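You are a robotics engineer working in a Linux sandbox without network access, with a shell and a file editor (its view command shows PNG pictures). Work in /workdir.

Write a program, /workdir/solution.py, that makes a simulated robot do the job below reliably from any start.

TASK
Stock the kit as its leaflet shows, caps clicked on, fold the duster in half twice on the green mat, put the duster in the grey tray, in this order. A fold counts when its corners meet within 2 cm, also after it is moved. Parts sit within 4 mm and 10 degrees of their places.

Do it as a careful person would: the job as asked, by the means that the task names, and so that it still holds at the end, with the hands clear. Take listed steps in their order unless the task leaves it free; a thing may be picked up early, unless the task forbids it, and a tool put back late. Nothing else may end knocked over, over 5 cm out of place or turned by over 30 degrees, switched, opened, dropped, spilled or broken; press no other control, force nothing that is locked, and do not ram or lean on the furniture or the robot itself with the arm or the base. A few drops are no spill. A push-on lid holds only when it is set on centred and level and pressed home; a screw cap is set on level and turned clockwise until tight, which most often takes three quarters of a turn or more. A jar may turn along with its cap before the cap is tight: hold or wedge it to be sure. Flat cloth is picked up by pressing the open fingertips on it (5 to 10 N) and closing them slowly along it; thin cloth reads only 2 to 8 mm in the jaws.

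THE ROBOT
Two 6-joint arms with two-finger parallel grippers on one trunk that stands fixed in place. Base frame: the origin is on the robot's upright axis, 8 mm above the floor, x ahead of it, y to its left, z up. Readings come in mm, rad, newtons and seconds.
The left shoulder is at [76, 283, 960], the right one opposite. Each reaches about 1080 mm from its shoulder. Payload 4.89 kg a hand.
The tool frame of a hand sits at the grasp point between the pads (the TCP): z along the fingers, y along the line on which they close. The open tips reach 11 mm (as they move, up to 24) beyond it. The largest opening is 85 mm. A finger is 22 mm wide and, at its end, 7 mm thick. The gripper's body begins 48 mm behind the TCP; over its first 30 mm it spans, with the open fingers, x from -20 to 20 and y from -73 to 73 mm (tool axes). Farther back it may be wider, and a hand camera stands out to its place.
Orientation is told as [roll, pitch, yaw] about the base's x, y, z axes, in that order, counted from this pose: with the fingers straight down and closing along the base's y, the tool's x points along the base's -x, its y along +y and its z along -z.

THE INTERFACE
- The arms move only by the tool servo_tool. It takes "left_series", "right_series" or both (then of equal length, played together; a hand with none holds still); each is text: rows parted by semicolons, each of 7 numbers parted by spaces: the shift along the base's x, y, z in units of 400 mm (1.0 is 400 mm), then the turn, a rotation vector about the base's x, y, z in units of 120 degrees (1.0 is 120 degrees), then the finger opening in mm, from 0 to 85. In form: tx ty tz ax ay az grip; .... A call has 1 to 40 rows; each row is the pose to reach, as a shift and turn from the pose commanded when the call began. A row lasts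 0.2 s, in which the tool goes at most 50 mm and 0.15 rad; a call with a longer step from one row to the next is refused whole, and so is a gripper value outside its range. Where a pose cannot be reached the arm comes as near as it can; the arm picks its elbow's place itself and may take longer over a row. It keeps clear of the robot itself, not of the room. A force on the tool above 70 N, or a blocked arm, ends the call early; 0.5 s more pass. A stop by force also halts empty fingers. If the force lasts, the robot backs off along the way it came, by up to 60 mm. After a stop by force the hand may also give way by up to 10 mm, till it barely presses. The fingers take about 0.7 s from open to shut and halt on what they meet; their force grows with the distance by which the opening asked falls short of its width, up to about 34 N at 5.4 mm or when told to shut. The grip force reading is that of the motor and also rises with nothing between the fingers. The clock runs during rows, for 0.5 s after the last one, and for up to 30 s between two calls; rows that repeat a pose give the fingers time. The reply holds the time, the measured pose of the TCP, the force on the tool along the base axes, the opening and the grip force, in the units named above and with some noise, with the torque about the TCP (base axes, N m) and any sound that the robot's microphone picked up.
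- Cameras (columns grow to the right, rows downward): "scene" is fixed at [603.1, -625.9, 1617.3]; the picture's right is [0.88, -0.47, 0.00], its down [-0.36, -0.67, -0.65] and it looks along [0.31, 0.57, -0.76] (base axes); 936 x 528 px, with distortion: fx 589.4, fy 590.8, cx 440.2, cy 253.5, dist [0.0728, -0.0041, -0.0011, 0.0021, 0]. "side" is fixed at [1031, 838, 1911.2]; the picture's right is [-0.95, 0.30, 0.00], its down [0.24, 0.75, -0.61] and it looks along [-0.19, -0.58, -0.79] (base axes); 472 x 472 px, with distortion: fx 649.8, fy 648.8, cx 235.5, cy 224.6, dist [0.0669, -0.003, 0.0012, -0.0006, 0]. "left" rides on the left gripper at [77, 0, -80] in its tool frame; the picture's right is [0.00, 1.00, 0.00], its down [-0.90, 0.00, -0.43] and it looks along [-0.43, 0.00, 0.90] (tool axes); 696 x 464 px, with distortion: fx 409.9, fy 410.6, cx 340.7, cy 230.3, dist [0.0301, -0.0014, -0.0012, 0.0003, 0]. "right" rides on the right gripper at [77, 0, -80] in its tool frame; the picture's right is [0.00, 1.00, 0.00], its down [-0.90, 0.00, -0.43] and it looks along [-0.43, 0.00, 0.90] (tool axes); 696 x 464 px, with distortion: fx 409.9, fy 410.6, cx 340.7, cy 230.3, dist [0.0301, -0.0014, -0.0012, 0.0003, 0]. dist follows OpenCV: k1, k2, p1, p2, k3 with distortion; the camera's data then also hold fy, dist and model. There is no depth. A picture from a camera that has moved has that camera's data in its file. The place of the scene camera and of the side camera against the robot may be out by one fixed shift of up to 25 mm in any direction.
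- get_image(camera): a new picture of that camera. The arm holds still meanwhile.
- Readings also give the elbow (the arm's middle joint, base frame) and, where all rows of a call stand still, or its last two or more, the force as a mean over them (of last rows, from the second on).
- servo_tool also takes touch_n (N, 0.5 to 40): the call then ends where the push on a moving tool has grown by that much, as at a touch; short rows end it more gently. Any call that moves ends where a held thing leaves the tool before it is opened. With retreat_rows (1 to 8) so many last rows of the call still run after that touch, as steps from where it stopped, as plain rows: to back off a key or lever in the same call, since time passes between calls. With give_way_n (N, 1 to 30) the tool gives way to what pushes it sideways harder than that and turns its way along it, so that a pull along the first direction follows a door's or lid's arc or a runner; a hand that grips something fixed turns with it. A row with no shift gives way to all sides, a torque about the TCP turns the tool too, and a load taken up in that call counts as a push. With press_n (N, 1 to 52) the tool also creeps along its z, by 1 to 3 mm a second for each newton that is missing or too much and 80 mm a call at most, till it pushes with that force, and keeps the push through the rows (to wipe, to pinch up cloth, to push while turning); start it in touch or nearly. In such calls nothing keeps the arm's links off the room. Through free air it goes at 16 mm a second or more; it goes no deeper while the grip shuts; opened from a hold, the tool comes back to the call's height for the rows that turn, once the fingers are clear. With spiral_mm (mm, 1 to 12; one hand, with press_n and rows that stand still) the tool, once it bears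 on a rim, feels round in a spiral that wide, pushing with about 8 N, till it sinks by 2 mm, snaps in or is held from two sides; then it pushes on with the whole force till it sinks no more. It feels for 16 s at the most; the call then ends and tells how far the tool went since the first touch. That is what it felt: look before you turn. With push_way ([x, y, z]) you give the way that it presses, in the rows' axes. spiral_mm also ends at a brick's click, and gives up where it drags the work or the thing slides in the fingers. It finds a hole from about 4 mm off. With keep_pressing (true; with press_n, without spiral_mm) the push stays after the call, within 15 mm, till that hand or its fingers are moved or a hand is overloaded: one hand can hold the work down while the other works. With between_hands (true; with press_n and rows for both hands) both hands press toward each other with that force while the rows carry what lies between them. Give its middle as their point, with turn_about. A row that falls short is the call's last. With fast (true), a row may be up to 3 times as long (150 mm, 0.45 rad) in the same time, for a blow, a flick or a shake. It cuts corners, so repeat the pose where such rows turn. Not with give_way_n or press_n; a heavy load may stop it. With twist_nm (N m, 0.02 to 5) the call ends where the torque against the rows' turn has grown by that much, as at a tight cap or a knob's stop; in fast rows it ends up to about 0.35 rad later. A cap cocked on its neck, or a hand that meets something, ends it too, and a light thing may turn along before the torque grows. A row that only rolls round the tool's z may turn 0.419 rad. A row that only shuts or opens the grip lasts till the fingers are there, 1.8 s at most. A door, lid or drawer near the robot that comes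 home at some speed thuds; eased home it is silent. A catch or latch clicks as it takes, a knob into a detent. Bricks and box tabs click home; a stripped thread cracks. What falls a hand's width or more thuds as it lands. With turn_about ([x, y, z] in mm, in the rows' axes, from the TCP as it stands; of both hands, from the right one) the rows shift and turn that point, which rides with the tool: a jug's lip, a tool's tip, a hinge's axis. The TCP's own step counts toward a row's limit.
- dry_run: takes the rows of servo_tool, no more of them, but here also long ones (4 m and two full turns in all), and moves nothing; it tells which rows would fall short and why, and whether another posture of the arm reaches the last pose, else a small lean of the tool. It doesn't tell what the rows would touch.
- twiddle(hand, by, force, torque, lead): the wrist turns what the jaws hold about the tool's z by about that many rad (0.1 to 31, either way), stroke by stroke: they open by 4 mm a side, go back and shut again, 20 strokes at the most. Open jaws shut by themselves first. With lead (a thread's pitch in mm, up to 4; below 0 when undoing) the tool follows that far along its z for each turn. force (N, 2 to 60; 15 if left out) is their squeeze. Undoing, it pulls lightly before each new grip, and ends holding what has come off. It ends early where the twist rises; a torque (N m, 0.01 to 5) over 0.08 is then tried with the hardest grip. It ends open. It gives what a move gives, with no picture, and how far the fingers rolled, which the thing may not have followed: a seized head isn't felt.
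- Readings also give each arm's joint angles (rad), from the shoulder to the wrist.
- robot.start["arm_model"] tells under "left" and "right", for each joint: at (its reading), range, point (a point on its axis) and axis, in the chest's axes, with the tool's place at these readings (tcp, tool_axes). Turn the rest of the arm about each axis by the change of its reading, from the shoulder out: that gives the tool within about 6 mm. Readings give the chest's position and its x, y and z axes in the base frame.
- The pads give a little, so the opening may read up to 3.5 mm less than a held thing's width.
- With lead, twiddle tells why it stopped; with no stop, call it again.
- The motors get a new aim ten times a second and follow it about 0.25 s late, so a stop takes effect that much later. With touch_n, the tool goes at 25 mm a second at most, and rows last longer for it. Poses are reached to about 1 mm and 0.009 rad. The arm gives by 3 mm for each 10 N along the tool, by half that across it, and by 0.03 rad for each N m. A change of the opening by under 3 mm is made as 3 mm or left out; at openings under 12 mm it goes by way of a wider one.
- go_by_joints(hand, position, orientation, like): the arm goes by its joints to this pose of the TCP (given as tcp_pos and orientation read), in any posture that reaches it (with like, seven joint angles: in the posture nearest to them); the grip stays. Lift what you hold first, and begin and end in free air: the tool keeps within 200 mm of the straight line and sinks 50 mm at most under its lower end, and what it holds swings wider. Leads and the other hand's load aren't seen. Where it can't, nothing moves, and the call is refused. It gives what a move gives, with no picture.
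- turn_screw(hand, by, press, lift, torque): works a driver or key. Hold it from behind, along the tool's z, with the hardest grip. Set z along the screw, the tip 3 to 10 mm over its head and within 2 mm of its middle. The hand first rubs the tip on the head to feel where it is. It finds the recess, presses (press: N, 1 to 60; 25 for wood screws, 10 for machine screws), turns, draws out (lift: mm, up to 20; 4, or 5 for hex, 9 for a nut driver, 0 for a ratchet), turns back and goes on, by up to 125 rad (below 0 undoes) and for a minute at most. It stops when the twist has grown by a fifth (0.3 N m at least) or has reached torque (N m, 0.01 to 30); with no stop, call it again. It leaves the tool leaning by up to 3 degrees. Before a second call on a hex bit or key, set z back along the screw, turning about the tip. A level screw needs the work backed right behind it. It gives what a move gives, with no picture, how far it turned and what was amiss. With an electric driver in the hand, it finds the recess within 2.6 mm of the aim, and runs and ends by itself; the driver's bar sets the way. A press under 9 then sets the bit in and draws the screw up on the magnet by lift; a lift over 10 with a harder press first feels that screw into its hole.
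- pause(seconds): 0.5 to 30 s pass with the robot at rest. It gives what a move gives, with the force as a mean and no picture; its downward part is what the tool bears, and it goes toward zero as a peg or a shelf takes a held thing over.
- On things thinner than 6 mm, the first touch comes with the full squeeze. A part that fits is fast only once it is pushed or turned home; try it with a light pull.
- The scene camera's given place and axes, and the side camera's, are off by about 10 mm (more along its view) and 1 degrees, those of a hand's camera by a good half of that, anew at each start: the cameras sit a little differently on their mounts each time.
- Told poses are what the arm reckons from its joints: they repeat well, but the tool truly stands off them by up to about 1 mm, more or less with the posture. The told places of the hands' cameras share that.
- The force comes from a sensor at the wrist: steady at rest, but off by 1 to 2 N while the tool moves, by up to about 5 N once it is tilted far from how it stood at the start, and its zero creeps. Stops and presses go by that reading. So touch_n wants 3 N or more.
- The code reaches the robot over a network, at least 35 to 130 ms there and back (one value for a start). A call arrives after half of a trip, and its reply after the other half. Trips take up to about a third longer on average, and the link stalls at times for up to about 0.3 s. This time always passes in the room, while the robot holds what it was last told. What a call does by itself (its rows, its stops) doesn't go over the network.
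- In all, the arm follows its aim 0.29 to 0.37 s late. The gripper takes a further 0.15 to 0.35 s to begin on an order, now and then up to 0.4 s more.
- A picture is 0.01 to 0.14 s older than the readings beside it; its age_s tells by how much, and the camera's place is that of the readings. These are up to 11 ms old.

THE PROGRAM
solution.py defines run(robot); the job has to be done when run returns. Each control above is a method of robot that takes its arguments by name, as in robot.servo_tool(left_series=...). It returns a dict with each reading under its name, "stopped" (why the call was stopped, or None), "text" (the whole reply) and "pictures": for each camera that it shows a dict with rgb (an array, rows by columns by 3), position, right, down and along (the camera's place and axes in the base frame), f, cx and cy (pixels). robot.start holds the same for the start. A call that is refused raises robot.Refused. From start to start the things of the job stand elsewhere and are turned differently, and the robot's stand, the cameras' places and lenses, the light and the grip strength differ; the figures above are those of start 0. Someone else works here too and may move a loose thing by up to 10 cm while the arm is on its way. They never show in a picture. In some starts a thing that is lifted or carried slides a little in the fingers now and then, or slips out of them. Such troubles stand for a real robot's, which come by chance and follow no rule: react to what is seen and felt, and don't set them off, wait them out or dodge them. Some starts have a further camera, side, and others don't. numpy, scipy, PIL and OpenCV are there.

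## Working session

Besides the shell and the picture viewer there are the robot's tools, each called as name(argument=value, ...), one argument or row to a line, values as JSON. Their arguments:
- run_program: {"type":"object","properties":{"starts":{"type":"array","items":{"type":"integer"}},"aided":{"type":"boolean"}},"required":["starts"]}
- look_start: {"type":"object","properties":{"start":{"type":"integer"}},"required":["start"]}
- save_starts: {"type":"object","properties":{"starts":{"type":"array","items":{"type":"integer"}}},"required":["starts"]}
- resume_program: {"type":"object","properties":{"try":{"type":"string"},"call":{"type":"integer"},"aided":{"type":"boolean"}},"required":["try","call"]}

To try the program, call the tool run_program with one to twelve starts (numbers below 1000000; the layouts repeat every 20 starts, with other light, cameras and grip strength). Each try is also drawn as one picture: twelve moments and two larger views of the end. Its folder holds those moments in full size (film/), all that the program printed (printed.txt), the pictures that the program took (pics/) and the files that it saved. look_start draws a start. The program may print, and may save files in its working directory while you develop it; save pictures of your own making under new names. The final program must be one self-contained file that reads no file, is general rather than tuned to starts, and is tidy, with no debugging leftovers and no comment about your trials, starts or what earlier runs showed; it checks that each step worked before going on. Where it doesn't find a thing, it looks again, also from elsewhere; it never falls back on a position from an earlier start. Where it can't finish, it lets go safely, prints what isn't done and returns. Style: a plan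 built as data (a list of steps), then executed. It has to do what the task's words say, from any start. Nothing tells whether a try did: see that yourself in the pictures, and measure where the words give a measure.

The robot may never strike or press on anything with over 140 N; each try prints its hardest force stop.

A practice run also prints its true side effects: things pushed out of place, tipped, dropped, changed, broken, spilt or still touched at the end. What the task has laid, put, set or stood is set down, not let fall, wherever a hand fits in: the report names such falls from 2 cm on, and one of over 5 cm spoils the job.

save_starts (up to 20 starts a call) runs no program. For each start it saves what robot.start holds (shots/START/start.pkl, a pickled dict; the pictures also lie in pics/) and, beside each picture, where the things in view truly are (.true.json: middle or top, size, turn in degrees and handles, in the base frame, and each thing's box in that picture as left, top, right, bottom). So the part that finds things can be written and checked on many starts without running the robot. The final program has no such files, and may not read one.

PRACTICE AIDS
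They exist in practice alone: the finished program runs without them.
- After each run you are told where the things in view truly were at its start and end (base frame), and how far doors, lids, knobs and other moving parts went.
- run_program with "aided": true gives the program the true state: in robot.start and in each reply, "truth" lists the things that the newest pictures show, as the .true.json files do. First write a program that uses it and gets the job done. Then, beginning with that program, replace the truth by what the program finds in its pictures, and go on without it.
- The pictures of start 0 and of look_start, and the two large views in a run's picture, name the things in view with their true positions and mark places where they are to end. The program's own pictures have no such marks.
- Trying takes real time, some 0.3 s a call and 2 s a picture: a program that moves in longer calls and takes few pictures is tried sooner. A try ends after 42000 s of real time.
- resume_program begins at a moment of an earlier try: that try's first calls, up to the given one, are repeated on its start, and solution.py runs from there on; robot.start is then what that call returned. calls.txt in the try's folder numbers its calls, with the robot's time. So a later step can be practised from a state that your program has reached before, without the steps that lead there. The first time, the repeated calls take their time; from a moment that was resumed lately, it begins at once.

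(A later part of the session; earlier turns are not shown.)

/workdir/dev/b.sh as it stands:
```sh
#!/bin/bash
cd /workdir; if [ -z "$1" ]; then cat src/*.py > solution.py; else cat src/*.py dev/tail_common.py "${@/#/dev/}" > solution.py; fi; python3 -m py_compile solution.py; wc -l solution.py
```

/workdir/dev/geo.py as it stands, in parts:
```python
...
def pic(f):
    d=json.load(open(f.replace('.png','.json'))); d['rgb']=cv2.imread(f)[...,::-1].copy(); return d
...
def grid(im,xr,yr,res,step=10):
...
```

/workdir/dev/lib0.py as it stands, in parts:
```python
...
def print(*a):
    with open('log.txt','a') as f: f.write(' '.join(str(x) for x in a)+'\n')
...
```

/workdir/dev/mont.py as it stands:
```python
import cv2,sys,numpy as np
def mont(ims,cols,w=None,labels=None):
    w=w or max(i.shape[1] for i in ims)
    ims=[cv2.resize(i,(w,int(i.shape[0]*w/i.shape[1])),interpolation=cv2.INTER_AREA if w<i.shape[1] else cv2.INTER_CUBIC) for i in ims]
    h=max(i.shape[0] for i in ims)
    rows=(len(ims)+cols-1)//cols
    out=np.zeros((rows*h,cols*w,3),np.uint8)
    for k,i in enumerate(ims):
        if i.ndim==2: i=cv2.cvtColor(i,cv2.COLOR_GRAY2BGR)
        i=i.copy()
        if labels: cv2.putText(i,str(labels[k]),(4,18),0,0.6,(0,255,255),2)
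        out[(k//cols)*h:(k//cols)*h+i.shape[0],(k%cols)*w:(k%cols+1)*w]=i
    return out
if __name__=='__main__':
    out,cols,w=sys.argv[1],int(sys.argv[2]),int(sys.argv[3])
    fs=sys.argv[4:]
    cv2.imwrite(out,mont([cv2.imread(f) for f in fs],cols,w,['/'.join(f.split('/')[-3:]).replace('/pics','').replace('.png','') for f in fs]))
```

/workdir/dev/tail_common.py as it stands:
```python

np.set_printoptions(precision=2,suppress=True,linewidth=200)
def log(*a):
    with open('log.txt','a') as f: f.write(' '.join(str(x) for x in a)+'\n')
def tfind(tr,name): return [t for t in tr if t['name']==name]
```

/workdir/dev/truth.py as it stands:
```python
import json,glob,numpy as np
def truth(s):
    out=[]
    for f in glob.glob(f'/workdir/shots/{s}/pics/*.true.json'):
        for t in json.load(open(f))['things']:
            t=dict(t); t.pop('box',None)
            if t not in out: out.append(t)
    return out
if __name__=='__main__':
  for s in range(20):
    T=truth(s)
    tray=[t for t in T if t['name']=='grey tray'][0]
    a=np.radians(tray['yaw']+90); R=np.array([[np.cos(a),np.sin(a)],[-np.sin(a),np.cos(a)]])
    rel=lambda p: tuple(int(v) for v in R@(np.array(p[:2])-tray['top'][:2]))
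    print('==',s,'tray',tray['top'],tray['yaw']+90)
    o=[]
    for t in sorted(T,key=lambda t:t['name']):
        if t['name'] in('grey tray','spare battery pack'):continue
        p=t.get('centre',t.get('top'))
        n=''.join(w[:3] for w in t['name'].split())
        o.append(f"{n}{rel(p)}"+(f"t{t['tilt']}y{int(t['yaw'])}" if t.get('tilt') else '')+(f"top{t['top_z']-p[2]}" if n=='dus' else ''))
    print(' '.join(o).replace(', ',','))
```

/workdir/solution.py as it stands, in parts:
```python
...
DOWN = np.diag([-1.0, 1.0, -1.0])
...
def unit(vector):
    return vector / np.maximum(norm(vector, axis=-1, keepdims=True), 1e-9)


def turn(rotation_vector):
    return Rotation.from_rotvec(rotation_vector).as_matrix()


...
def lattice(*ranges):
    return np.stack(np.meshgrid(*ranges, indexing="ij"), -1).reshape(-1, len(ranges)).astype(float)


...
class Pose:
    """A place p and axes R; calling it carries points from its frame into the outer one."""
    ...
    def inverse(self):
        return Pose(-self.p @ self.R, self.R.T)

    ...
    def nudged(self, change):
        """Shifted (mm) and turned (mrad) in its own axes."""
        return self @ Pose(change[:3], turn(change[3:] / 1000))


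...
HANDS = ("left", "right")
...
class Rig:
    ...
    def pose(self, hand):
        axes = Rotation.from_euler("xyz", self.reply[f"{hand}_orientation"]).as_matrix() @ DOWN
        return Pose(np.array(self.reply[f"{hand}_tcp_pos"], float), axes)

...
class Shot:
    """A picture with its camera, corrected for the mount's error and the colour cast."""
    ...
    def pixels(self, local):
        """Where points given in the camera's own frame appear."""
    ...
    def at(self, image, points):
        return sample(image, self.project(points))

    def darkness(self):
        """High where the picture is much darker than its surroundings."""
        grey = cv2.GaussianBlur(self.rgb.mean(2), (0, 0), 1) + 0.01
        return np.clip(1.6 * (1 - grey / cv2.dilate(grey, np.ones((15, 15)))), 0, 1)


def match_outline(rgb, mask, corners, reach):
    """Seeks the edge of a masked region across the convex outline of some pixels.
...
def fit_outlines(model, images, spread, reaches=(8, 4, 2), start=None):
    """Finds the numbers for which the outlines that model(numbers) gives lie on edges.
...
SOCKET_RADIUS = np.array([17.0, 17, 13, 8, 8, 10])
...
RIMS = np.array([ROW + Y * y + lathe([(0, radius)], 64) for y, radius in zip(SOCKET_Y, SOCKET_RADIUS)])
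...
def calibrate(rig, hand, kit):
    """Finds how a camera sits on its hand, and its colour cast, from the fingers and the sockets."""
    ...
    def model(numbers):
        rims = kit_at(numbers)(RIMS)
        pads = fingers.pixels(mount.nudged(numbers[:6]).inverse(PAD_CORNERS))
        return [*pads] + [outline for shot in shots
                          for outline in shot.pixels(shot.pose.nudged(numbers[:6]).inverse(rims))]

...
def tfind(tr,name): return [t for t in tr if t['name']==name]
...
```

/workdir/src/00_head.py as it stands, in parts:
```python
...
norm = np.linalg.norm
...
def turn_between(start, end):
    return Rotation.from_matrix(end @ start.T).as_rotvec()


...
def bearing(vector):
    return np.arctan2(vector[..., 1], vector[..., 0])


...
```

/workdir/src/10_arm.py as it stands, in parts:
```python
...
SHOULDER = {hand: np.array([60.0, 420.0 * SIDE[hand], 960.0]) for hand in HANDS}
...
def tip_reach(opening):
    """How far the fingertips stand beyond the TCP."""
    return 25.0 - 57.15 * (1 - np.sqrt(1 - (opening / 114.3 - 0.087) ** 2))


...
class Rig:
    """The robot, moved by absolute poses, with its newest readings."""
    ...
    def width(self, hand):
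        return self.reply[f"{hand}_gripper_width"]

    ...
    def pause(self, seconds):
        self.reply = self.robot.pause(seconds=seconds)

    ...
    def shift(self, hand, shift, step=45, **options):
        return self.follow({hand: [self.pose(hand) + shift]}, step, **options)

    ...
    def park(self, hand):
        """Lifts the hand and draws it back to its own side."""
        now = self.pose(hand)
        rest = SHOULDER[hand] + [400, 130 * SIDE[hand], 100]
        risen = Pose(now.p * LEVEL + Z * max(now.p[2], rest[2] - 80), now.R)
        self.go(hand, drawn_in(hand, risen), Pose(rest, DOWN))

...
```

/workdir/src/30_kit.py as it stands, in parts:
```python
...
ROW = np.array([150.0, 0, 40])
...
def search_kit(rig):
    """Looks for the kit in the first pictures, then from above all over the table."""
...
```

```bash
cd /workdir && cat runs/016_*/log.txt; cat > dev/t6.py <<'E'
import sys,pickle,time,glob; sys.path.insert(0,'/workdir')
import solution as S
from solution import *
from truth import truth
from geo import pic
from mont import mont
ims=[]
of=S.fit_outlines
def ff(model,images,spread,*a,**k):
    n,seen=of(model,images,spread,*a,**k); print(a[1][:3],n,seen[:2],seen[2:].reshape(-1,6).mean(1))
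    im=(np.clip(images[0][0],0,1)**.6*255).astype(np.uint8)[...,::-1].copy(); im=cv2.resize(im,None,fx=2,fy=2)
    for c in model(n)[:2]:
        for p in match_outline(*images[0],c,3)[2]: cv2.circle(im,tuple((p*2+.5).round().astype(int)),1,(0,0,255),-1)
        for p in c: cv2.circle(im,tuple((p*2+.5).round().astype(int)),3,(0,255,0),1)
    ims.append(im[400:])
    return n,seen
S.fit_outlines=ff
class R:
    trim={};gain={};mount={h:Pose(np.array([77.1,-.6,-80.9]),np.array([[0,1,0],[-0.9026,0,-0.4305],[-0.4305,0,0.9026]]).T) for h in HANDS}
    def go(s,*a):pass
    def view_pose(s,*a):pass
    def look(s,h): return Shot(pic(s.f.pop(0)))
for s,h in ((0,'right'),(8,'right'),(1,'left'),(13,'left'),(4,'left'),(18,'left')):
    r=R(); r.f=sorted(glob.glob(f'/workdir/runs/016_start{s}/pics/*_{h}.png'))[2+(h=='left'):]
    t=tfind(truth(s),'grey tray')[0]; kit=Pose(np.array(t['top'])-[0,0,4],turn(Z*np.radians(t['yaw']+90)))
    try: k=calibrate(r,h,kit); print(k.p-kit.p)
    except Setback as e: print(e)
cv2.imwrite('/workdir/v/a.png',mont(ims,2,950))
E
python3 dev/t6.py
```

```text
rough [787.05 109.72 723.95] 1.5271021647250977
rough [618.67 173.02 744.24] 7.1244543781542555
right [623.63 168.76 738.01] 8.164497671110567 [  3.24  -0.87  -0.39   3.33  10.81 -10.79] [0.99 0.99 1.11]
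rough [850.19  97.16 726.26] -10.19250575753768
right [847.15  98.22 721.9 ] -9.190124799155793 [ -4.34  -0.43  -3.36  -2.67   6.52 -12.11] [0.82 0.79 0.83]
rough [521.2  316.47 744.9 ] 9.358137753622827
right [523.56 317.46 741.87] 10.42342391553953 [ -3.95  -0.72   1.68  -3.    -1.23 -22.84] [0.98 0.94 0.94]
left [522.86 318.13 742.82] 9.782867216968482 [-0.8  -2.95  0.69 -8.4   9.93 -3.53] [1.14 1.09 1.1 ]
{'name': 'grey tray', 'top': [522.0, 319.0, 748.0], 'size': [228.0, 222.0], 'yaw': -81.0} [ 76.84  -0.7  -80.75] 1.67011054 36.2
rough [588.49 249.66 738.8 ] 13.414854667074986
right [582.72 254.32 742.36] 13.360610693971264 [-0.99  2.6  -4.06 -7.01 10.02 -0.65] [1.18 1.17 1.26]
left [582.01 256.07 740.64] 13.002338680179486 [-0.47 -5.08 -7.43 -2.25  9.53  9.55] [0.95 1.01 1.15]
{'name': 'grey tray', 'top': [582.0, 255.0, 748.0], 'size': [228.0, 222.0], 'yaw': -77.0} [ 77.16  -0.85 -80.75] 1.512622733 36.2
rough [560.97  82.2  751.74] 1.2940992168385854
[-3. -4.  6.] [ -3.8   -5.69   4.66   3.9    5.2  -20.23  -0.72  -5.7   -4.29  28.44] [0.35 0.17] [1.   0.99 0.99]
the right camera could not be calibrated
[-1. -2.  2.] [ -3.62  -6.39   0.18 -11.77  14.26 -23.95  -0.07  -3.11   0.52  27.41] [0.31 0.17] [1.   0.98 0.99]
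the right camera could not be calibrated
[-2. -1.  6.] [-2.41 -1.04  3.62 -2.58  2.08 -6.3   0.01 -1.05  1.51  6.26] [0.29 0.39] [1.   0.94 0.85 0.94]
the left camera could not be calibrated
[ 0. -3. -2.] [-1.06 -1.76 -2.61  9.21  6.61 -0.28 -0.49  1.43 -1.5   0.01] [0.44 0.46] [1.   1.   0.96 0.99]
[-0.48  0.35 -1.77]
[ 0. -4. -6.] [ -0.76  -5.11  -7.48  -2.34  10.05  11.28   0.72   4.66  -0.38 -10.13] [0.5  0.42] [1.   0.99 0.94 0.72]
[-0.06  1.28 -3.34]
[ 1. -2.  2.] [-0.94 -2.49  0.72 -7.11 10.43 -3.67  1.53 -0.22  1.06  6.59] [0.41 0.4 ] [1.   1.   0.94 0.97]
[ 0.89 -0.89 -1.06]
```

View /workdir/v/a.png

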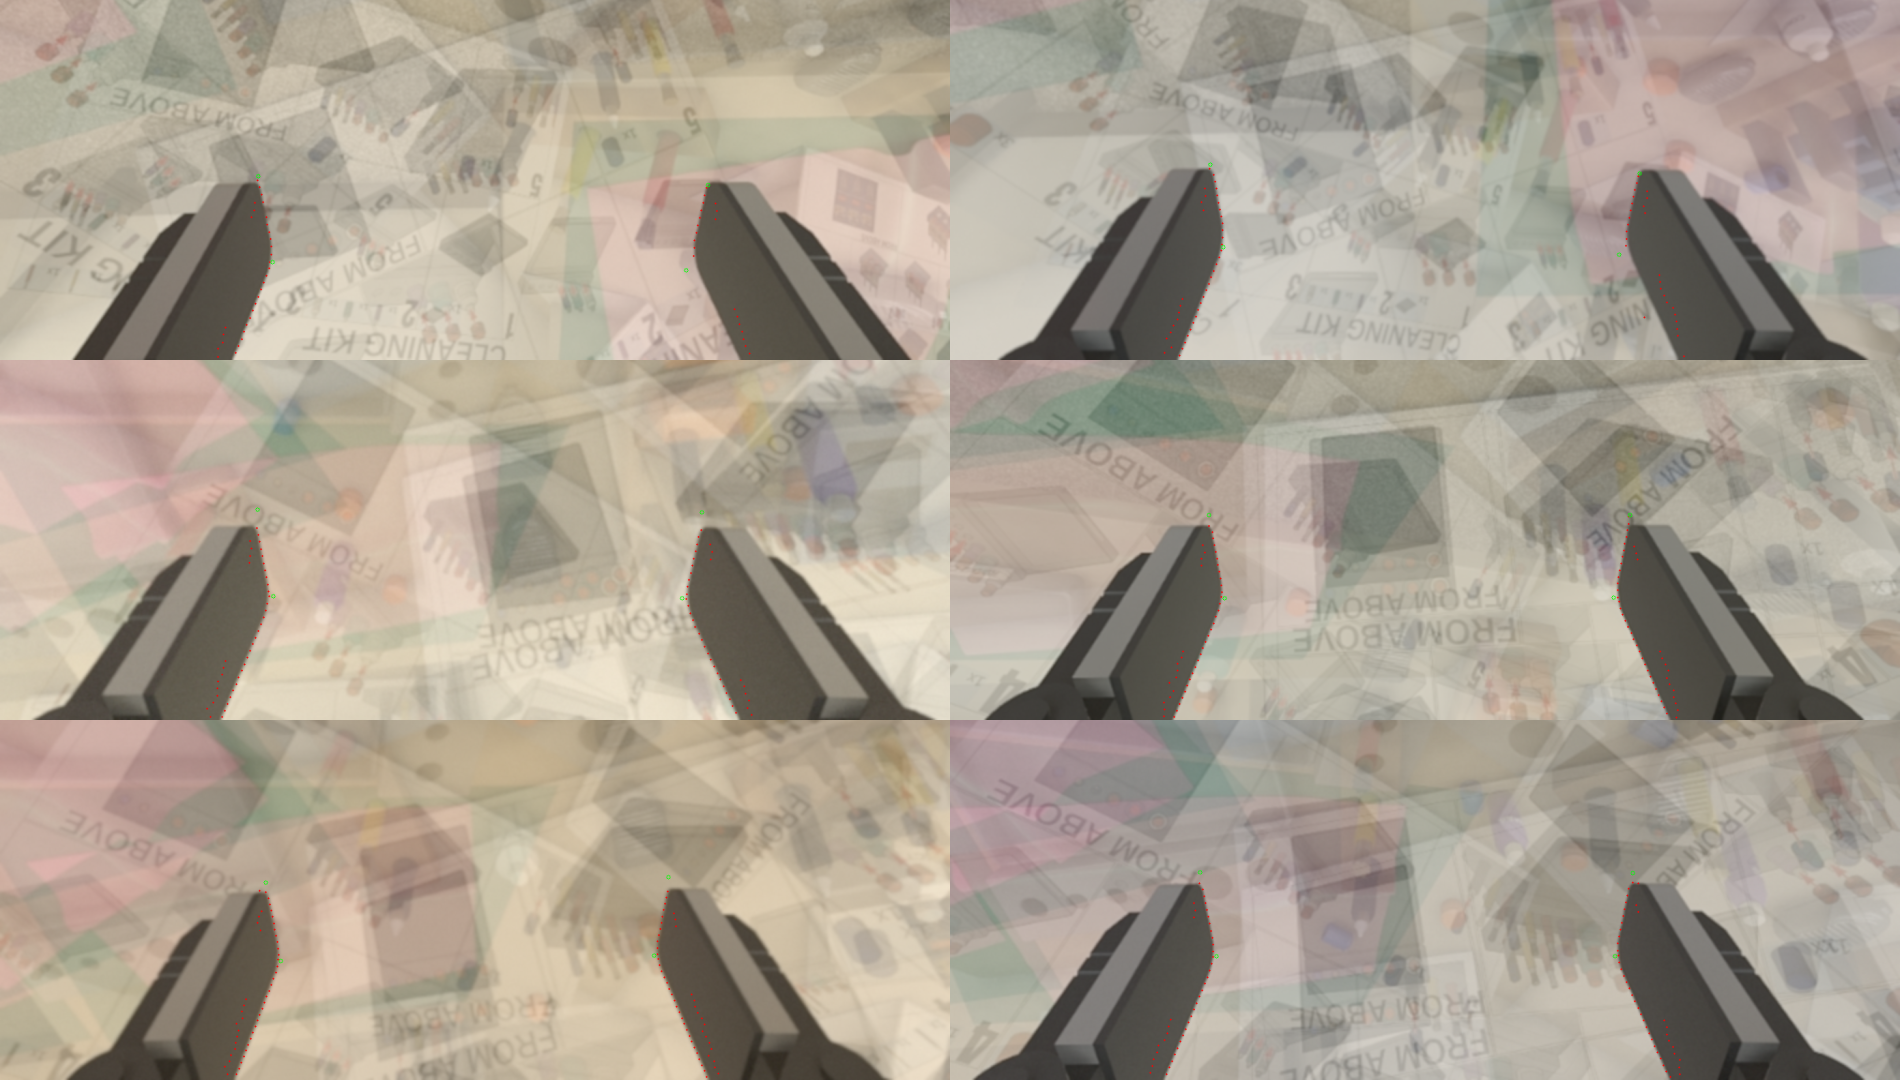

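```bash
cd /workdir && cat > dev/t7.py <<'E'
import sys,pickle,time,glob; sys.path.insert(0,'/workdir')
from solution import *
from truth import truth
from geo import pic,grid
from mont import mont
ims=[]
mount=Pose(np.array([77.1,-.6,-80.9]),np.array([[0,1,0],[-0.9026,0,-0.4305],[-0.4305,0,0.9026]]).T)
st=pickle.load(open(f'/workdir/shots/1/start.pkl','rb'))
print((Pose(np.array(st['left_tcp_pos']),Rotation.from_euler('xyz',st['left_orientation']).as_matrix()@DOWN).inverse@Shot(st['pictures']['left']).pose).R*100)
for r,s,h,sl in (('015',5,'left',slice(1,8)),('016',1,'left',slice(4,8)),('016',13,'left',slice(4,8)),('016',4,'left',slice(4,8)),('016',18,'left',slice(4,8)),('016',0,'right',slice(3,6)),('016',8,'right',slice(3,6)),('016',18,'right',slice(3,6))):
    shots=[Shot(pic(f)) for f in sorted(glob.glob(f'/workdir/runs/{r}_start{s}/pics/*_{h}.png'))[sl]]
    t=tfind(truth(s),'grey tray')[0]; kit=Pose(np.array(t['top'])-[0,0,4],turn(Z*np.radians(t['yaw']+90)))
    def model(n):
        rims=kit.nudged(np.r_[n[6:9],0,0,n[9]])(RIMS)
        return [o for sh in shots for o in sh.pixels(sh.pose.nudged(n[:6]).inverse(rims))]
    images=[x for sh in shots for x in [(sh.rgb,sh.darkness())]*6]
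    n,seen=fit_outlines(model,images,[8]*3+[10]*3+[20]*4,(12,10,6,3,2))
    per=[]
    for k,sh in enumerate(shots):
        m=lambda d: [o+d for o in model(n)[6*k:6*k+6]]
        per.append(fit_outlines(m,images[6*k:6*k+6],[5,5],(2,))[0])
    print(s,h,n,seen.mean().round(2),np.array(per).ravel())
    f=shots[0]; f.rgb=np.mean([x.rgb for x in shots],0); f.pose=mount.nudged(n[:6])
    for y in (-42.6,42.6):
        im=f.at(f.rgb,lattice(np.arange(-20,20,.2),[y],np.arange(-20,20,.2))).reshape(200,200,3)
        ims.append(grid((np.nan_to_num(im)**.6*255).astype(np.uint8),(-20,20),(-20,20),.2,5))
cv2.imwrite('/workdir/v/a.png',mont(ims[::2]+ims[1::2],8,230))
E
python3 dev/t7.py
```

```text
[[ -0.11 -90.25 -43.08]
 [100.    -0.09  -0.07]
 [  0.03 -43.08  90.25]]
5 left [ -1.29   4.56  -4.48   2.28   0.84   2.16  -0.38   0.37  -1.16 -12.28] 0.98 [ 0.03  0.13 -0.22  0.03  0.47 -0.58 -0.05  0.01 -0.12 -0.13 -0.01  0.3   0.01 -0.27]
1 left [-2.32 -1.52  3.06 -4.71 -0.22  3.41 -0.4   0.5  -0.28  0.82] 0.94 [-0.28 -0.06  0.    0.52  0.15 -0.03  0.32 -0.81]
13 left [-1.16 -2.15 -3.76  6.08  6.41  2.33 -0.8   0.7  -0.86 -4.71] 0.99 [-0.3  -0.02  0.08  0.12  0.09  0.    0.18 -0.23]
4 left [  0.18  -7.82  -7.8  -10.62   5.02  21.74   0.16   2.94  -3.51 -11.82] 0.91 [-0.16 -0.01  0.13  0.1   0.1  -0.04  0.03 -0.14]
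18 left [-1.62 -3.47  0.56 -9.94 11.46  0.98  0.65 -0.5  -1.26  9.97] 0.98 [-0.24 -0.    0.16  0.1   0.13 -0.02  0.13 -0.16]
0 right [ -2.29 -18.8   28.3  -21.01   3.17 -33.4   17.46   4.94 -21.17  39.02] 0.98 [-0.04  0.01  0.   -0.02  0.09  0.04]
8 right [ -1.19 -17.57  17.1  -33.78  12.34 -50.04  13.53   3.14 -16.67  46.28] 0.98 [-0.04  0.    0.   -0.01  0.08  0.05]
18 right [ -3.37  -5.85   8.57 -14.29   2.11 -48.04   6.1   -0.85  -8.29  46.96] 1.0 [-0.08 -0.01  0.04 -0.01  0.1   0.04]
```

View /workdir/v/a.png

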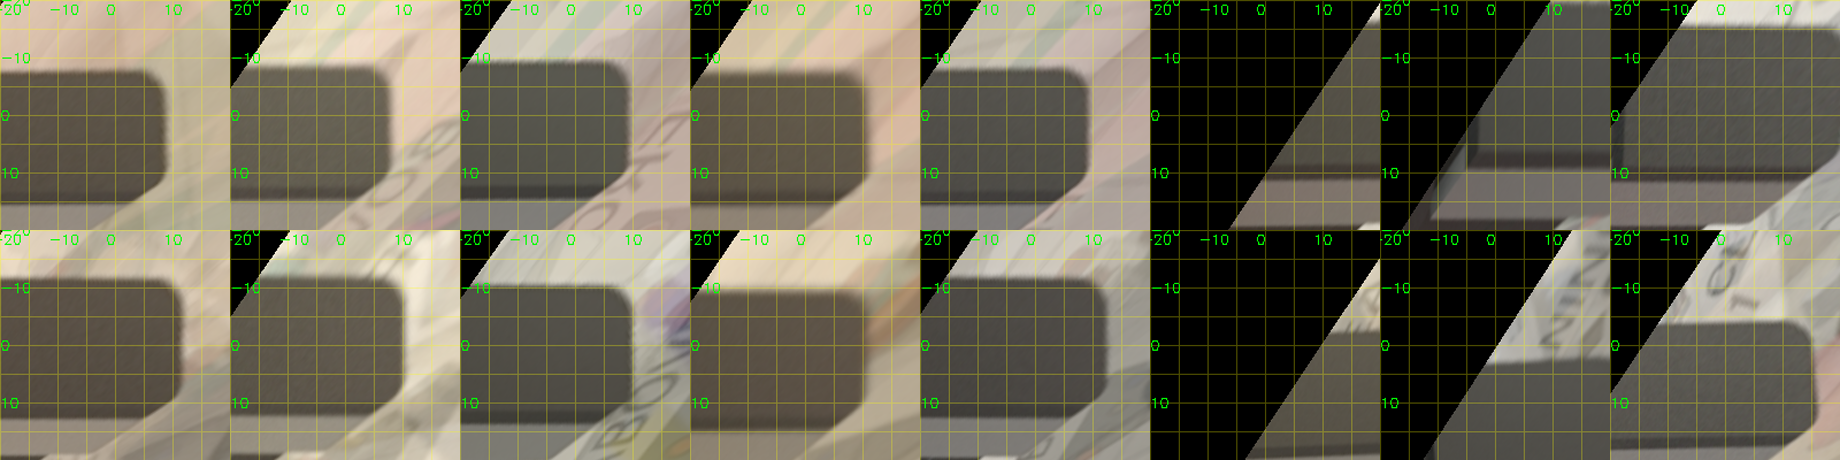

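```bash
cd /workdir && cat > dev/s2.py <<'E'
import pickle,time
def run(robot):
    rig=Rig(robot); rig.park('right')
    kit=search_kit(rig); h='left'
    for v in [(300,.1,0,0),(300,.15,0,1.5),(300,.15,0,-1.5),(300,.7,0,0),(300,.7,1.2,0),(300,.7,-1.2,0),(450,.4,0,0),(220,.4,0,0),(300,.6,0,1.2),(300,.6,0,-1.2)]:
        P=rig.view_pose(h,kit(ROW),*v)
        rig.go(h,P); e=P.inverse@rig.pose(h); S=[rig.look(h)]; rig.pause(0.5); S.append(rig.look(h)); e2=P.inverse@rig.pose(h)
        d=S[0].pose.inverse@S[1].pose
        a,b=[cv2.cvtColor((s.rgb*255).astype(np.uint8),cv2.COLOR_RGB2GRAY)[:270] for s in S]
        p=cv2.goodFeaturesToTrack(a,60,.05,8); q=cv2.calcOpticalFlowPyrLK(a,b,p,None)[0]
        log(v,'err',e.p,turn_between(np.eye(3),e.R)*1000,'later',e2.p,turn_between(np.eye(3),e2.R)*1000,'moved',d.p,turn_between(np.eye(3),d.R)*1000,'flow',np.median(norm(q-p,axis=2)).round(2))
    for x,y,tilt,side in ((200,120,.35,-.5),(200,330,.35,.5),(50,300,.2,-.8),(50,120,.2,.8),(-110,100,.15,0),(-110,300,.15,0)):
        rig.go('left',rig.view_pose('left',kit([x,y,20]),360,tilt,side,side)); rig.pause(.5); rig.look('left')
    rig.go('left',rig.view_pose('left',kit([330,60,130]),400,1.0,bearing(kit.R[:,0])-bearing(kit([330,60,130])-SHOULDER['left']))); rig.look('left')
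    for g in (85,40,0):
        rig.opening[h]=g; rig.go(h,Pose(kit([0,0,100]),DOWN),Pose(kit([0,0,tip_reach(g)+10]),DOWN)); rig.pause(1); f0=rig.reply['left_ft_force'][2]
        rig.shift(h,-Z*12,step=1,touch_n=3); rig.pause(1); f=rig.reply['left_ft_force'][2]-f0
        log('touch',g,rig.width(h),rig.pose(h).p[2],f,tip_reach(g),tfind(robot.start['truth'],'grey tray')[0]['top'])
E
dev/b.sh s2.py
```

```text
457 solution.py
```

run_program(
  starts=[1,8,12],
  aided=true,
)

```text
start 1: the program ran to its end; ended at 92 s after 77 calls; force stops 0; side effects: none; picture: runs/017_start1/film.png
truly, at the start (base frame, mm): contact cleaner bottle middle [485.0, 470.0, 781.0], turned 19.0 degrees; screen cleaner bottle middle [426.0, 365.0, 781.0], turned 105.0 degrees; swab tube middle [719.0, 436.0, 781.0], turned 166.0 degrees; soft brush middle [657.0, 338.0, 799.0], turned -74.0 degrees; brass brush middle [715.0, 355.0, 799.0], turned -74.0 degrees; contact pen middle [773.0, 372.0, 796.0], turned -74.0 degrees; bottle cap middle [758.0, 480.0, 750.0], turned -77.0 degrees; bottle cap middle [663.0, 447.0, 750.0], turned 92.0 degrees; bottle cap middle [477.0, 319.0, 750.0], turned 87.0 degrees; pen cap middle [581.0, 407.0, 750.0], turned 158.0 degrees; duster middle [745.0, -162.0, 743.0], its own corners [[536.0, -59.0, 743.0], [633.0, -371.0, 742.0], [950.0, -260.0, 743.0], [858.0, 28.0, 742.0]], 96% lying open; green mat top [731.0, -179.0, 742.0], turned -83.0 degrees; grey tray top [621.0, 170.0, 745.0], turned -83.0 degrees; small microphone middle [590.0, 585.0, 756.0], turned -81.0 degrees; tall battery pack middle [603.0, 707.0, 803.0], turned -83.0 degrees; small microphone middle [479.0, 570.0, 756.0], turned -86.0 degrees
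truly, at the end (base frame, mm): contact cleaner bottle middle [485.0, 470.0, 781.0], turned 19.0 degrees; screen cleaner bottle middle [426.0, 365.0, 781.0], turned 105.0 degrees; swab tube middle [719.0, 436.0, 781.0], turned 166.0 degrees; soft brush middle [657.0, 338.0, 799.0], turned -74.0 degrees; brass brush middle [715.0, 355.0, 799.0], turned -74.0 degrees; contact pen middle [773.0, 372.0, 796.0], turned -74.0 degrees; bottle cap middle [758.0, 480.0, 750.0], turned -77.0 degrees; bottle cap middle [663.0, 447.0, 750.0], turned 92.0 degrees; bottle cap middle [477.0, 319.0, 750.0], turned 87.0 degrees; pen cap middle [581.0, 407.0, 750.0], turned 158.0 degrees; duster middle [745.0, -162.0, 743.0], its own corners [[536.0, -59.0, 743.0], [633.0, -371.0, 742.0], [950.0, -260.0, 743.0], [858.0, 28.0, 742.0]], 96% lying open; green mat top [731.0, -179.0, 742.0], turned -83.0 degrees; grey tray top [621.0, 170.0, 745.0], turned -83.0 degrees; cleaning kit middle [653.0, 174.0, 761.0], turned -83.0 degrees; brush holder middle [715.0, 355.0, 755.0], turned -74.0 degrees; cleaning kit leaflet middle [984.0, 319.0, 874.0], turned -87.0 degrees

start 8: the program ran to its end; ended at 98 s after 77 calls; force stops 0; side effects: none; picture: runs/017_start8/film.png
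truly, at the start (base frame, mm): contact cleaner bottle middle [588.0, 429.0, 782.0], turned 37.0 degrees; screen cleaner bottle middle [489.0, 293.0, 782.0], turned -172.0 degrees; swab tube middle [487.0, 402.0, 782.0], turned -144.0 degrees; soft brush middle [670.0, 255.0, 800.0], turned -74.0 degrees; brass brush middle [727.0, 272.0, 800.0], turned -74.0 degrees; contact pen middle [785.0, 289.0, 797.0], turned -74.0 degrees; bottle cap middle [782.0, 366.0, 751.0], turned -128.0 degrees; bottle cap middle [608.0, 345.0, 751.0], turned 3.0 degrees; bottle cap middle [609.0, 251.0, 751.0], turned -161.0 degrees; pen cap middle [553.0, 362.0, 751.0], turned 36.0 degrees; duster middle [641.0, -256.0, 744.0], its own corners [[444.0, -130.0, 744.0], [507.0, -452.0, 743.0], [833.0, -375.0, 743.0], [774.0, -80.0, 743.0]], 97% lying open; green mat top [641.0, -282.0, 742.0], turned -89.0 degrees; grey tray top [568.0, 77.0, 746.0], turned -89.0 degrees; small microphone middle [581.0, 493.0, 757.0], turned -87.0 degrees; small microphone middle [693.0, 495.0, 757.0], turned -85.0 degrees; brush holder middle [727.0, 272.0, 756.0], turned -74.0 degrees
truly, at the end (base frame, mm): contact cleaner bottle middle [588.0, 429.0, 782.0], turned 37.0 degrees; screen cleaner bottle middle [489.0, 293.0, 782.0], turned -172.0 degrees; swab tube middle [487.0, 402.0, 782.0], turned -144.0 degrees; soft brush middle [670.0, 255.0, 800.0], turned -74.0 degrees; brass brush middle [727.0, 272.0, 800.0], turned -74.0 degrees; contact pen middle [785.0, 289.0, 797.0], turned -74.0 degrees; bottle cap middle [782.0, 366.0, 751.0], turned -128.0 degrees; bottle cap middle [608.0, 345.0, 751.0], turned 3.0 degrees; bottle cap middle [609.0, 251.0, 751.0], turned -161.0 degrees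; pen cap middle [553.0, 362.0, 751.0], turned 36.0 degrees; duster middle [641.0, -256.0, 744.0], its own corners [[444.0, -130.0, 744.0], [507.0, -452.0, 743.0], [833.0, -375.0, 743.0], [774.0, -80.0, 743.0]], 97% lying open; green mat top [641.0, -282.0, 742.0], turned -89.0 degrees; grey tray top [568.0, 77.0, 746.0], turned -89.0 degrees; cleaning kit middle [600.0, 78.0, 762.0], turned -89.0 degrees; brush holder middle [727.0, 272.0, 756.0], turned -74.0 degrees; cleaning kit leaflet middle [953.0, 167.0, 875.0], turned -88.0 degrees

start 12: the program ran to its end; ended at 95 s after 77 calls; force stops 0; side effects: none; picture: runs/017_start12/film.png
truly, at the start (base frame, mm): contact cleaner bottle middle [540.0, 505.0, 773.0], turned -143.0 degrees; screen cleaner bottle middle [668.0, 554.0, 773.0], turned 175.0 degrees; swab tube middle [608.0, 555.0, 773.0], turned 59.0 degrees; soft brush middle [689.0, 410.0, 791.0], turned -78.0 degrees; brass brush middle [748.0, 422.0, 791.0], turned -78.0 degrees; contact pen middle [806.0, 434.0, 788.0], turned -78.0 degrees; bottle cap middle [484.0, 244.0, 742.0], turned -153.0 degrees; bottle cap middle [577.0, 452.0, 742.0], turned 100.0 degrees; bottle cap middle [524.0, 413.0, 742.0], turned 31.0 degrees; pen cap middle [629.0, 452.0, 742.0], turned -89.0 degrees; duster middle [776.0, -107.0, 735.0], its own corners [[565.0, -7.0, 735.0], [668.0, -318.0, 734.0], [982.0, -201.0, 734.0], [886.0, 85.0, 734.0]], 97% lying open; green mat top [779.0, -134.0, 733.0], turned -80.0 degrees; grey tray top [652.0, 209.0, 737.0], turned -80.0 degrees; small microphone middle [491.0, 602.0, 748.0], turned -83.0 degrees; brush holder middle [748.0, 422.0, 747.0], turned -78.0 degrees; small microphone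 middle [601.0, 622.0, 748.0], turned -78.0 degrees
truly, at the end (base frame, mm): contact cleaner bottle middle [540.0, 505.0, 773.0], turned -143.0 degrees; screen cleaner bottle middle [668.0, 554.0, 773.0], turned 175.0 degrees; swab tube middle [608.0, 555.0, 773.0], turned 59.0 degrees; soft brush middle [689.0, 410.0, 791.0], turned -78.0 degrees; brass brush middle [748.0, 422.0, 791.0], turned -78.0 degrees; contact pen middle [806.0, 434.0, 788.0], turned -78.0 degrees; bottle cap middle [484.0, 244.0, 742.0], turned -153.0 degrees; bottle cap middle [577.0, 452.0, 742.0], turned 100.0 degrees; bottle cap middle [524.0, 413.0, 742.0], turned 31.0 degrees; pen cap middle [629.0, 452.0, 742.0], turned -89.0 degrees; duster middle [776.0, -107.0, 735.0], its own corners [[565.0, -7.0, 735.0], [668.0, -318.0, 734.0], [982.0, -201.0, 734.0], [886.0, 85.0, 734.0]], 97% lying open; green mat top [779.0, -134.0, 733.0], turned -80.0 degrees; grey tray top [652.0, 209.0, 737.0], turned -80.0 degrees; cleaning kit middle [684.0, 215.0, 753.0], turned -80.0 degrees; brush holder middle [748.0, 422.0, 747.0], turned -78.0 degrees; cleaning kit leaflet middle [1013.0, 312.0, 866.0], turned -74.0 degrees
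```

```bash
cd /workdir && cat runs/017_start1/log.txt; grep touch runs/017_*/log.txt
```

```text
(300, 0.1, 0, 0) err [ 0.23  0.57 -0.85] [-3.43  2.2   0.22] later [ 0.49  0.73 -1.52] [-3.43  2.2   0.22] moved [-0.16 -0.06 -0.33] [-0.21  0.16  0.15] flow 0.87
(300, 0.15, 0, 1.5) err [ 0.33 -0.51  1.61] [ 0.44 -4.6  -4.94] later [ 0.26 -0.47  1.49] [ 0.44 -4.6  -4.94] moved [0.02 0.09 0.02] [-0.04  0.1   0.  ] flow 0.19
(300, 0.15, 0, -1.5) err [ 0.75 -0.85  0.04] [-0.21  7.06  3.56] later [ 0.53 -0.75  0.18] [-0.68  7.36  5.48] moved [ 0.12 -0.07  0.17] [-0.52 -0.26  1.94] flow 0.31
(300, 0.7, 0, 0) err [ 0.38 -0.18 -0.27] [ 4.32 -4.81 -1.51] later [ 0.5  -0.05  0.12] [ 3.44 -4.81 -3.31] moved [ 0.03 -0.02  0.14] [ 0.28  0.4  -1.46] flow 0.7
(300, 0.7, 1.2, 0) err [ 0.44 -0.11  0.26] [-0.92 -1.81  2.07] later [ 0.44 -0.1  -0.07] [-0.48  1.19  2.97] moved [ 0.2   0.29 -0.11] [ 0.9  -1.07  0.72] flow 0.99
(300, 0.7, -1.2, 0) err [ 0.48  0.23 -0.65] [3.08 0.2  2.07] later [ 0.46  0.43 -0.64] [ 1.76  0.2  -0.63] moved [-0.12  0.34  0.11] [ 0.36  1.42 -1.78] flow 1.39
(450, 0.4, 0, 0) err [ 0.46 -0.13 -0.3 ] [-3.93 -4.8  -1.77] later [ 0.24  0.06 -0.06] [-2.62 -4.8   0.21] moved [0.47 0.08 0.18] [ 0.33 -1.79  1.64] flow 1.1
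(220, 0.4, 0, 0) err [-0.76 -0.29  0.05] [-2.62  4.2   0.22] later [-0.45 -0.16  0.41] [-2.62  2.2   0.22] moved [ 0.1  -0.29 -0.19] [-0.9  -0.05 -0.13] flow 0.85
(300, 0.6, 0, 1.2) err [-0.22 -0.54 -0.92] [-0.31  2.61  1.6 ] later [-0.25 -0.37 -0.81] [ 0.7   4.19 -0.95] moved [ 0.2  -0.07  0.24] [ 0.24 -0.41 -2.62] flow 0.95
(300, 0.6, 0, -1.2) err [-0.28  0.38  0.66] [ 3.28 -1.66 -1.11] later [-0.06  0.27  0.61] [ 3.27 -2.31  1.64] moved [-0.04 -0.22 -0.2 ] [-0.4  -1.15  2.47] flow 1.0
touch 85 85.2 756.1 -0.2 10.951919548872764 [621.0, 170.0, 745.0]
touch 40 40.4 767.8 -0.6 22.988763304933673 [621.0, 170.0, 745.0]
touch 0 0.0 769.3 0.8 24.783305005045154 [621.0, 170.0, 745.0]
runs/017_start1/log.txt:touch 85 85.2 756.1 -0.2 10.951919548872764 [621.0, 170.0, 745.0]
runs/017_start1/log.txt:touch 40 40.4 767.8 -0.6 22.988763304933673 [621.0, 170.0, 745.0]
runs/017_start1/log.txt:touch 0 0.0 769.3 0.8 24.783305005045154 [621.0, 170.0, 745.0]
runs/017_start12/log.txt:touch 85 85.2 747.8 0.3 10.951919548872764 [652.0, 209.0, 737.0]
runs/017_start12/log.txt:touch 40 40.4 759.5 0.0 22.988763304933673 [652.0, 209.0, 737.0]
runs/017_start12/log.txt:touch 0 0.0 761.0 -0.30000000000000004 24.783305005045154 [652.0, 209.0, 737.0]
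runs/017_start8/log.txt:touch 85 85.1 761.0 -0.30000000000000004 10.951919548872764 [568.0, 77.0, 746.0]
runs/017_start8/log.txt:touch 40 39.5 773.3 0.1 22.988763304933673 [568.0, 77.0, 746.0]
runs/017_start8/log.txt:touch 0 0.0 774.6 0.1 24.783305005045154 [568.0, 77.0, 746.0]
```

```bash
cd /workdir && cat > dev/t7.py <<'E'
import sys,pickle,time,glob; sys.path.insert(0,'/workdir')
from solution import *
from truth import truth
from geo import pic,grid
from mont import mont
ims=[]
M=[]
for s in range(20):
  st=pickle.load(open(f'/workdir/shots/{s}/start.pkl','rb'))
  for h in HANDS: M.append(Pose(np.array(st[h+'_tcp_pos']),Rotation.from_euler('xyz',st[h+'_orientation']).as_matrix()@DOWN).inverse@Shot(st['pictures'][h]).pose)
mount=Pose(np.mean([m.p for m in M],0),Rotation.from_matrix([m.R for m in M]).mean().as_matrix()); print(mount.p,mount.R*100,np.mean([m.p for m in M[1::2]],0))
for s in (1,8,12):
  allshots=[Shot(pic(f)) for f in sorted(glob.glob(f'/workdir/runs/017_start{s}/pics/*_left.png'))[4:23:2]]
  for sub in (range(10),[1,2,4,5]):
    shots=[allshots[k] for k in sub]
    t=tfind(truth(s),'grey tray')[0]; kit=Pose(np.array(t['top'])-[0,0,4],turn(Z*np.radians(t['yaw']+90)))
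    def model(n):
        rims=kit.nudged(np.r_[n[6:9],0,0,n[9]])(RIMS)
        return [o for sh in shots for o in sh.pixels(sh.pose.nudged(n[:6]).inverse(rims))]
    images=[x for sh in shots for x in [(sh.rgb,sh.darkness())]*6]
    n,seen=fit_outlines(model,images,[8]*3+[10]*3+[20]*4,(12,10,6,3,2))
    per=[]
    for k,sh in enumerate(shots):
        m=lambda d: [o+d for o in model(n)[6*k:6*k+6]]
        per.append(fit_outlines(m,images[6*k:6*k+6],[5,5],(2,))[0])
    print(s,n,seen.mean().round(2),np.array(per).ravel())
    if len(shots)==10:
        pickle.dump((n,kit.nudged(np.r_[n[6:9],0,0,n[9]]).p,kit.nudged(np.r_[n[6:9],0,0,n[9]]).R),open(f'/workdir/runs/017_start{s}/ref.pkl','wb'))
        def m2(q):
            C=RIMS.mean(1,keepdims=True); rims=kit.nudged(np.r_[n[6:9],0,0,n[9]])(C+q[:6,None,None]*Y+q[6:12,None,None]*X+unit(RIMS-C)*(SOCKET_RADIUS+q[12:])[:,None,None])
            return [o for sh in shots for o in sh.pixels(sh.pose.nudged(n[:6]).inverse(rims))]
        print(fit_outlines(m2,images,[2]*18,(2,))[0])
    f=Shot(pic(f'/workdir/runs/017_start{s}/pics/000_left.png')); f.rgb=np.mean([x.rgb for x in allshots],0); f.pose=mount.nudged(n[:6]); g=f.rgb.mean(2)
    out=[]
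    for y in (-42.6,42.6):
        xs=np.arange(-16,-5,.1); p=f.at(g,lattice(xs,[y],np.arange(-10,3,.2))).reshape(len(xs),-1).mean(1); out.append(xs[np.argmax(p<(p[:10].mean()+p[-10:].mean())/2)])
        zs=np.arange(6,16,.1); p=f.at(g,lattice(np.arange(-4,4,.2),[y],zs)).reshape(-1,len(zs)).mean(0); out.append(zs[np.argmax(p>(p[:10].mean()+p[-10:].mean())/2)])
        if len(shots)==10:
            im=f.at(f.rgb,lattice(np.arange(-20,20,.1),[y],np.arange(-20,20,.1))).reshape(400,400,3)
            ims.append(grid((np.nan_to_num(im)**.6*255).astype(np.uint8),(-20,20),(-20,20),.1,5))
    print('  pad',np.array(out))
cv2.imwrite('/workdir/v/a.png',mont(ims,6,300))
E
python3 dev/t7.py; python3 dev/mont.py v/b.png 3 640 $(for s in 1 8 12; do ls runs/017_start$s/pics/*_left.png | tail -1; done); python3 -c "
import cv2; cv2.imwrite('/workdir/v/b.png',cv2.imread('/workdir/v/b.png')[::-1,::-1])"
```

```text
[ 76.66  -0.57 -80.78] [[ -0.04 -90.27 -43.03]
 [100.    -0.03  -0.03]
 [  0.02 -43.03  90.27]] [ 76.2   -0.55 -80.66]
1 [-1.77 -1.8   3.84 -5.   -2.22  5.09 -0.37  0.82 -0.66 -1.35] 0.95 [-0.12  0.    0.18 -0.04  0.04 -0.04 -0.27  0.02 -0.3   0.02 -0.34  0.13  0.22 -0.06  0.68 -0.76 -0.26  0.03  0.42  0.12]
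[ 0.21  0.07 -0.   -0.12 -0.13 -0.13  0.05 -0.01  0.01  0.05 -0.    0.02 -0.21 -0.24 -0.33 -0.38 -0.42 -0.42]
  pad [ -9.7   9.6 -12.3  10.9]
1 [  0.43  -2.2    3.61  -6.61 -10.27   8.17  -0.37   1.6   -0.47  -6.83] 0.93 [ 0.13 -0.07  0.12  0.04 -0.28 -0.04 -0.26  0.03]
  pad [-11.6  11.7  -9.7   8.7]
8 [ 1.22 -0.42 12.3  -2.83 -8.83  7.59 -0.31  1.42 -0.71 -4.79] 0.96 [-0.05 -0.19  0.09 -0.05  0.14  0.08 -0.27  0.17 -0.17 -0.09 -0.04 -0.05 -0.03  0.1   0.   -0.02 -0.01  0.13  0.19  0.13]
[ 0.18  0.09 -0.05 -0.15 -0.18 -0.23  0.04  0.02  0.04  0.04  0.05  0.04 -0.2  -0.2  -0.26 -0.36 -0.37 -0.38]
  pad [-16.    9.9 -16.   10.6]
8 [  2.85  -0.34  12.57  -2.5  -14.62   8.51  -0.29   1.68  -0.84  -6.52] 0.94 [ 0.04 -0.02  0.09  0.03 -0.21 -0.04 -0.08  0.07]
  pad [-16.   11.7 -16.    9.1]
12 [ -3.15  -0.99   4.42  -9.86 -12.91  -3.83  -0.73   0.51  -1.02   0.52] 0.96 [ 0.03 -0.11 -0.03  0.09  0.06 -0.05  0.    0.26 -0.29  0.06 -0.03 -0.11  0.05 -0.04  0.19 -0.16 -0.05  0.14  0.07 -0.03]
[ 0.12  0.08  0.02 -0.01 -0.04 -0.07  0.03  0.01  0.    0.06  0.04  0.03 -0.15 -0.14 -0.14 -0.2  -0.21 -0.22]
  pad [-11.1  10.9 -10.2  10.1]
12 [ -2.76  -0.78   4.81  -8.96 -13.91  -4.77  -0.71   0.42  -1.12   0.97] 0.94 [ 0.    0.03  0.12 -0.05 -0.2   0.15 -0.01 -0.09]
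  pad [-12.1  11.9  -9.9   9.9]
```

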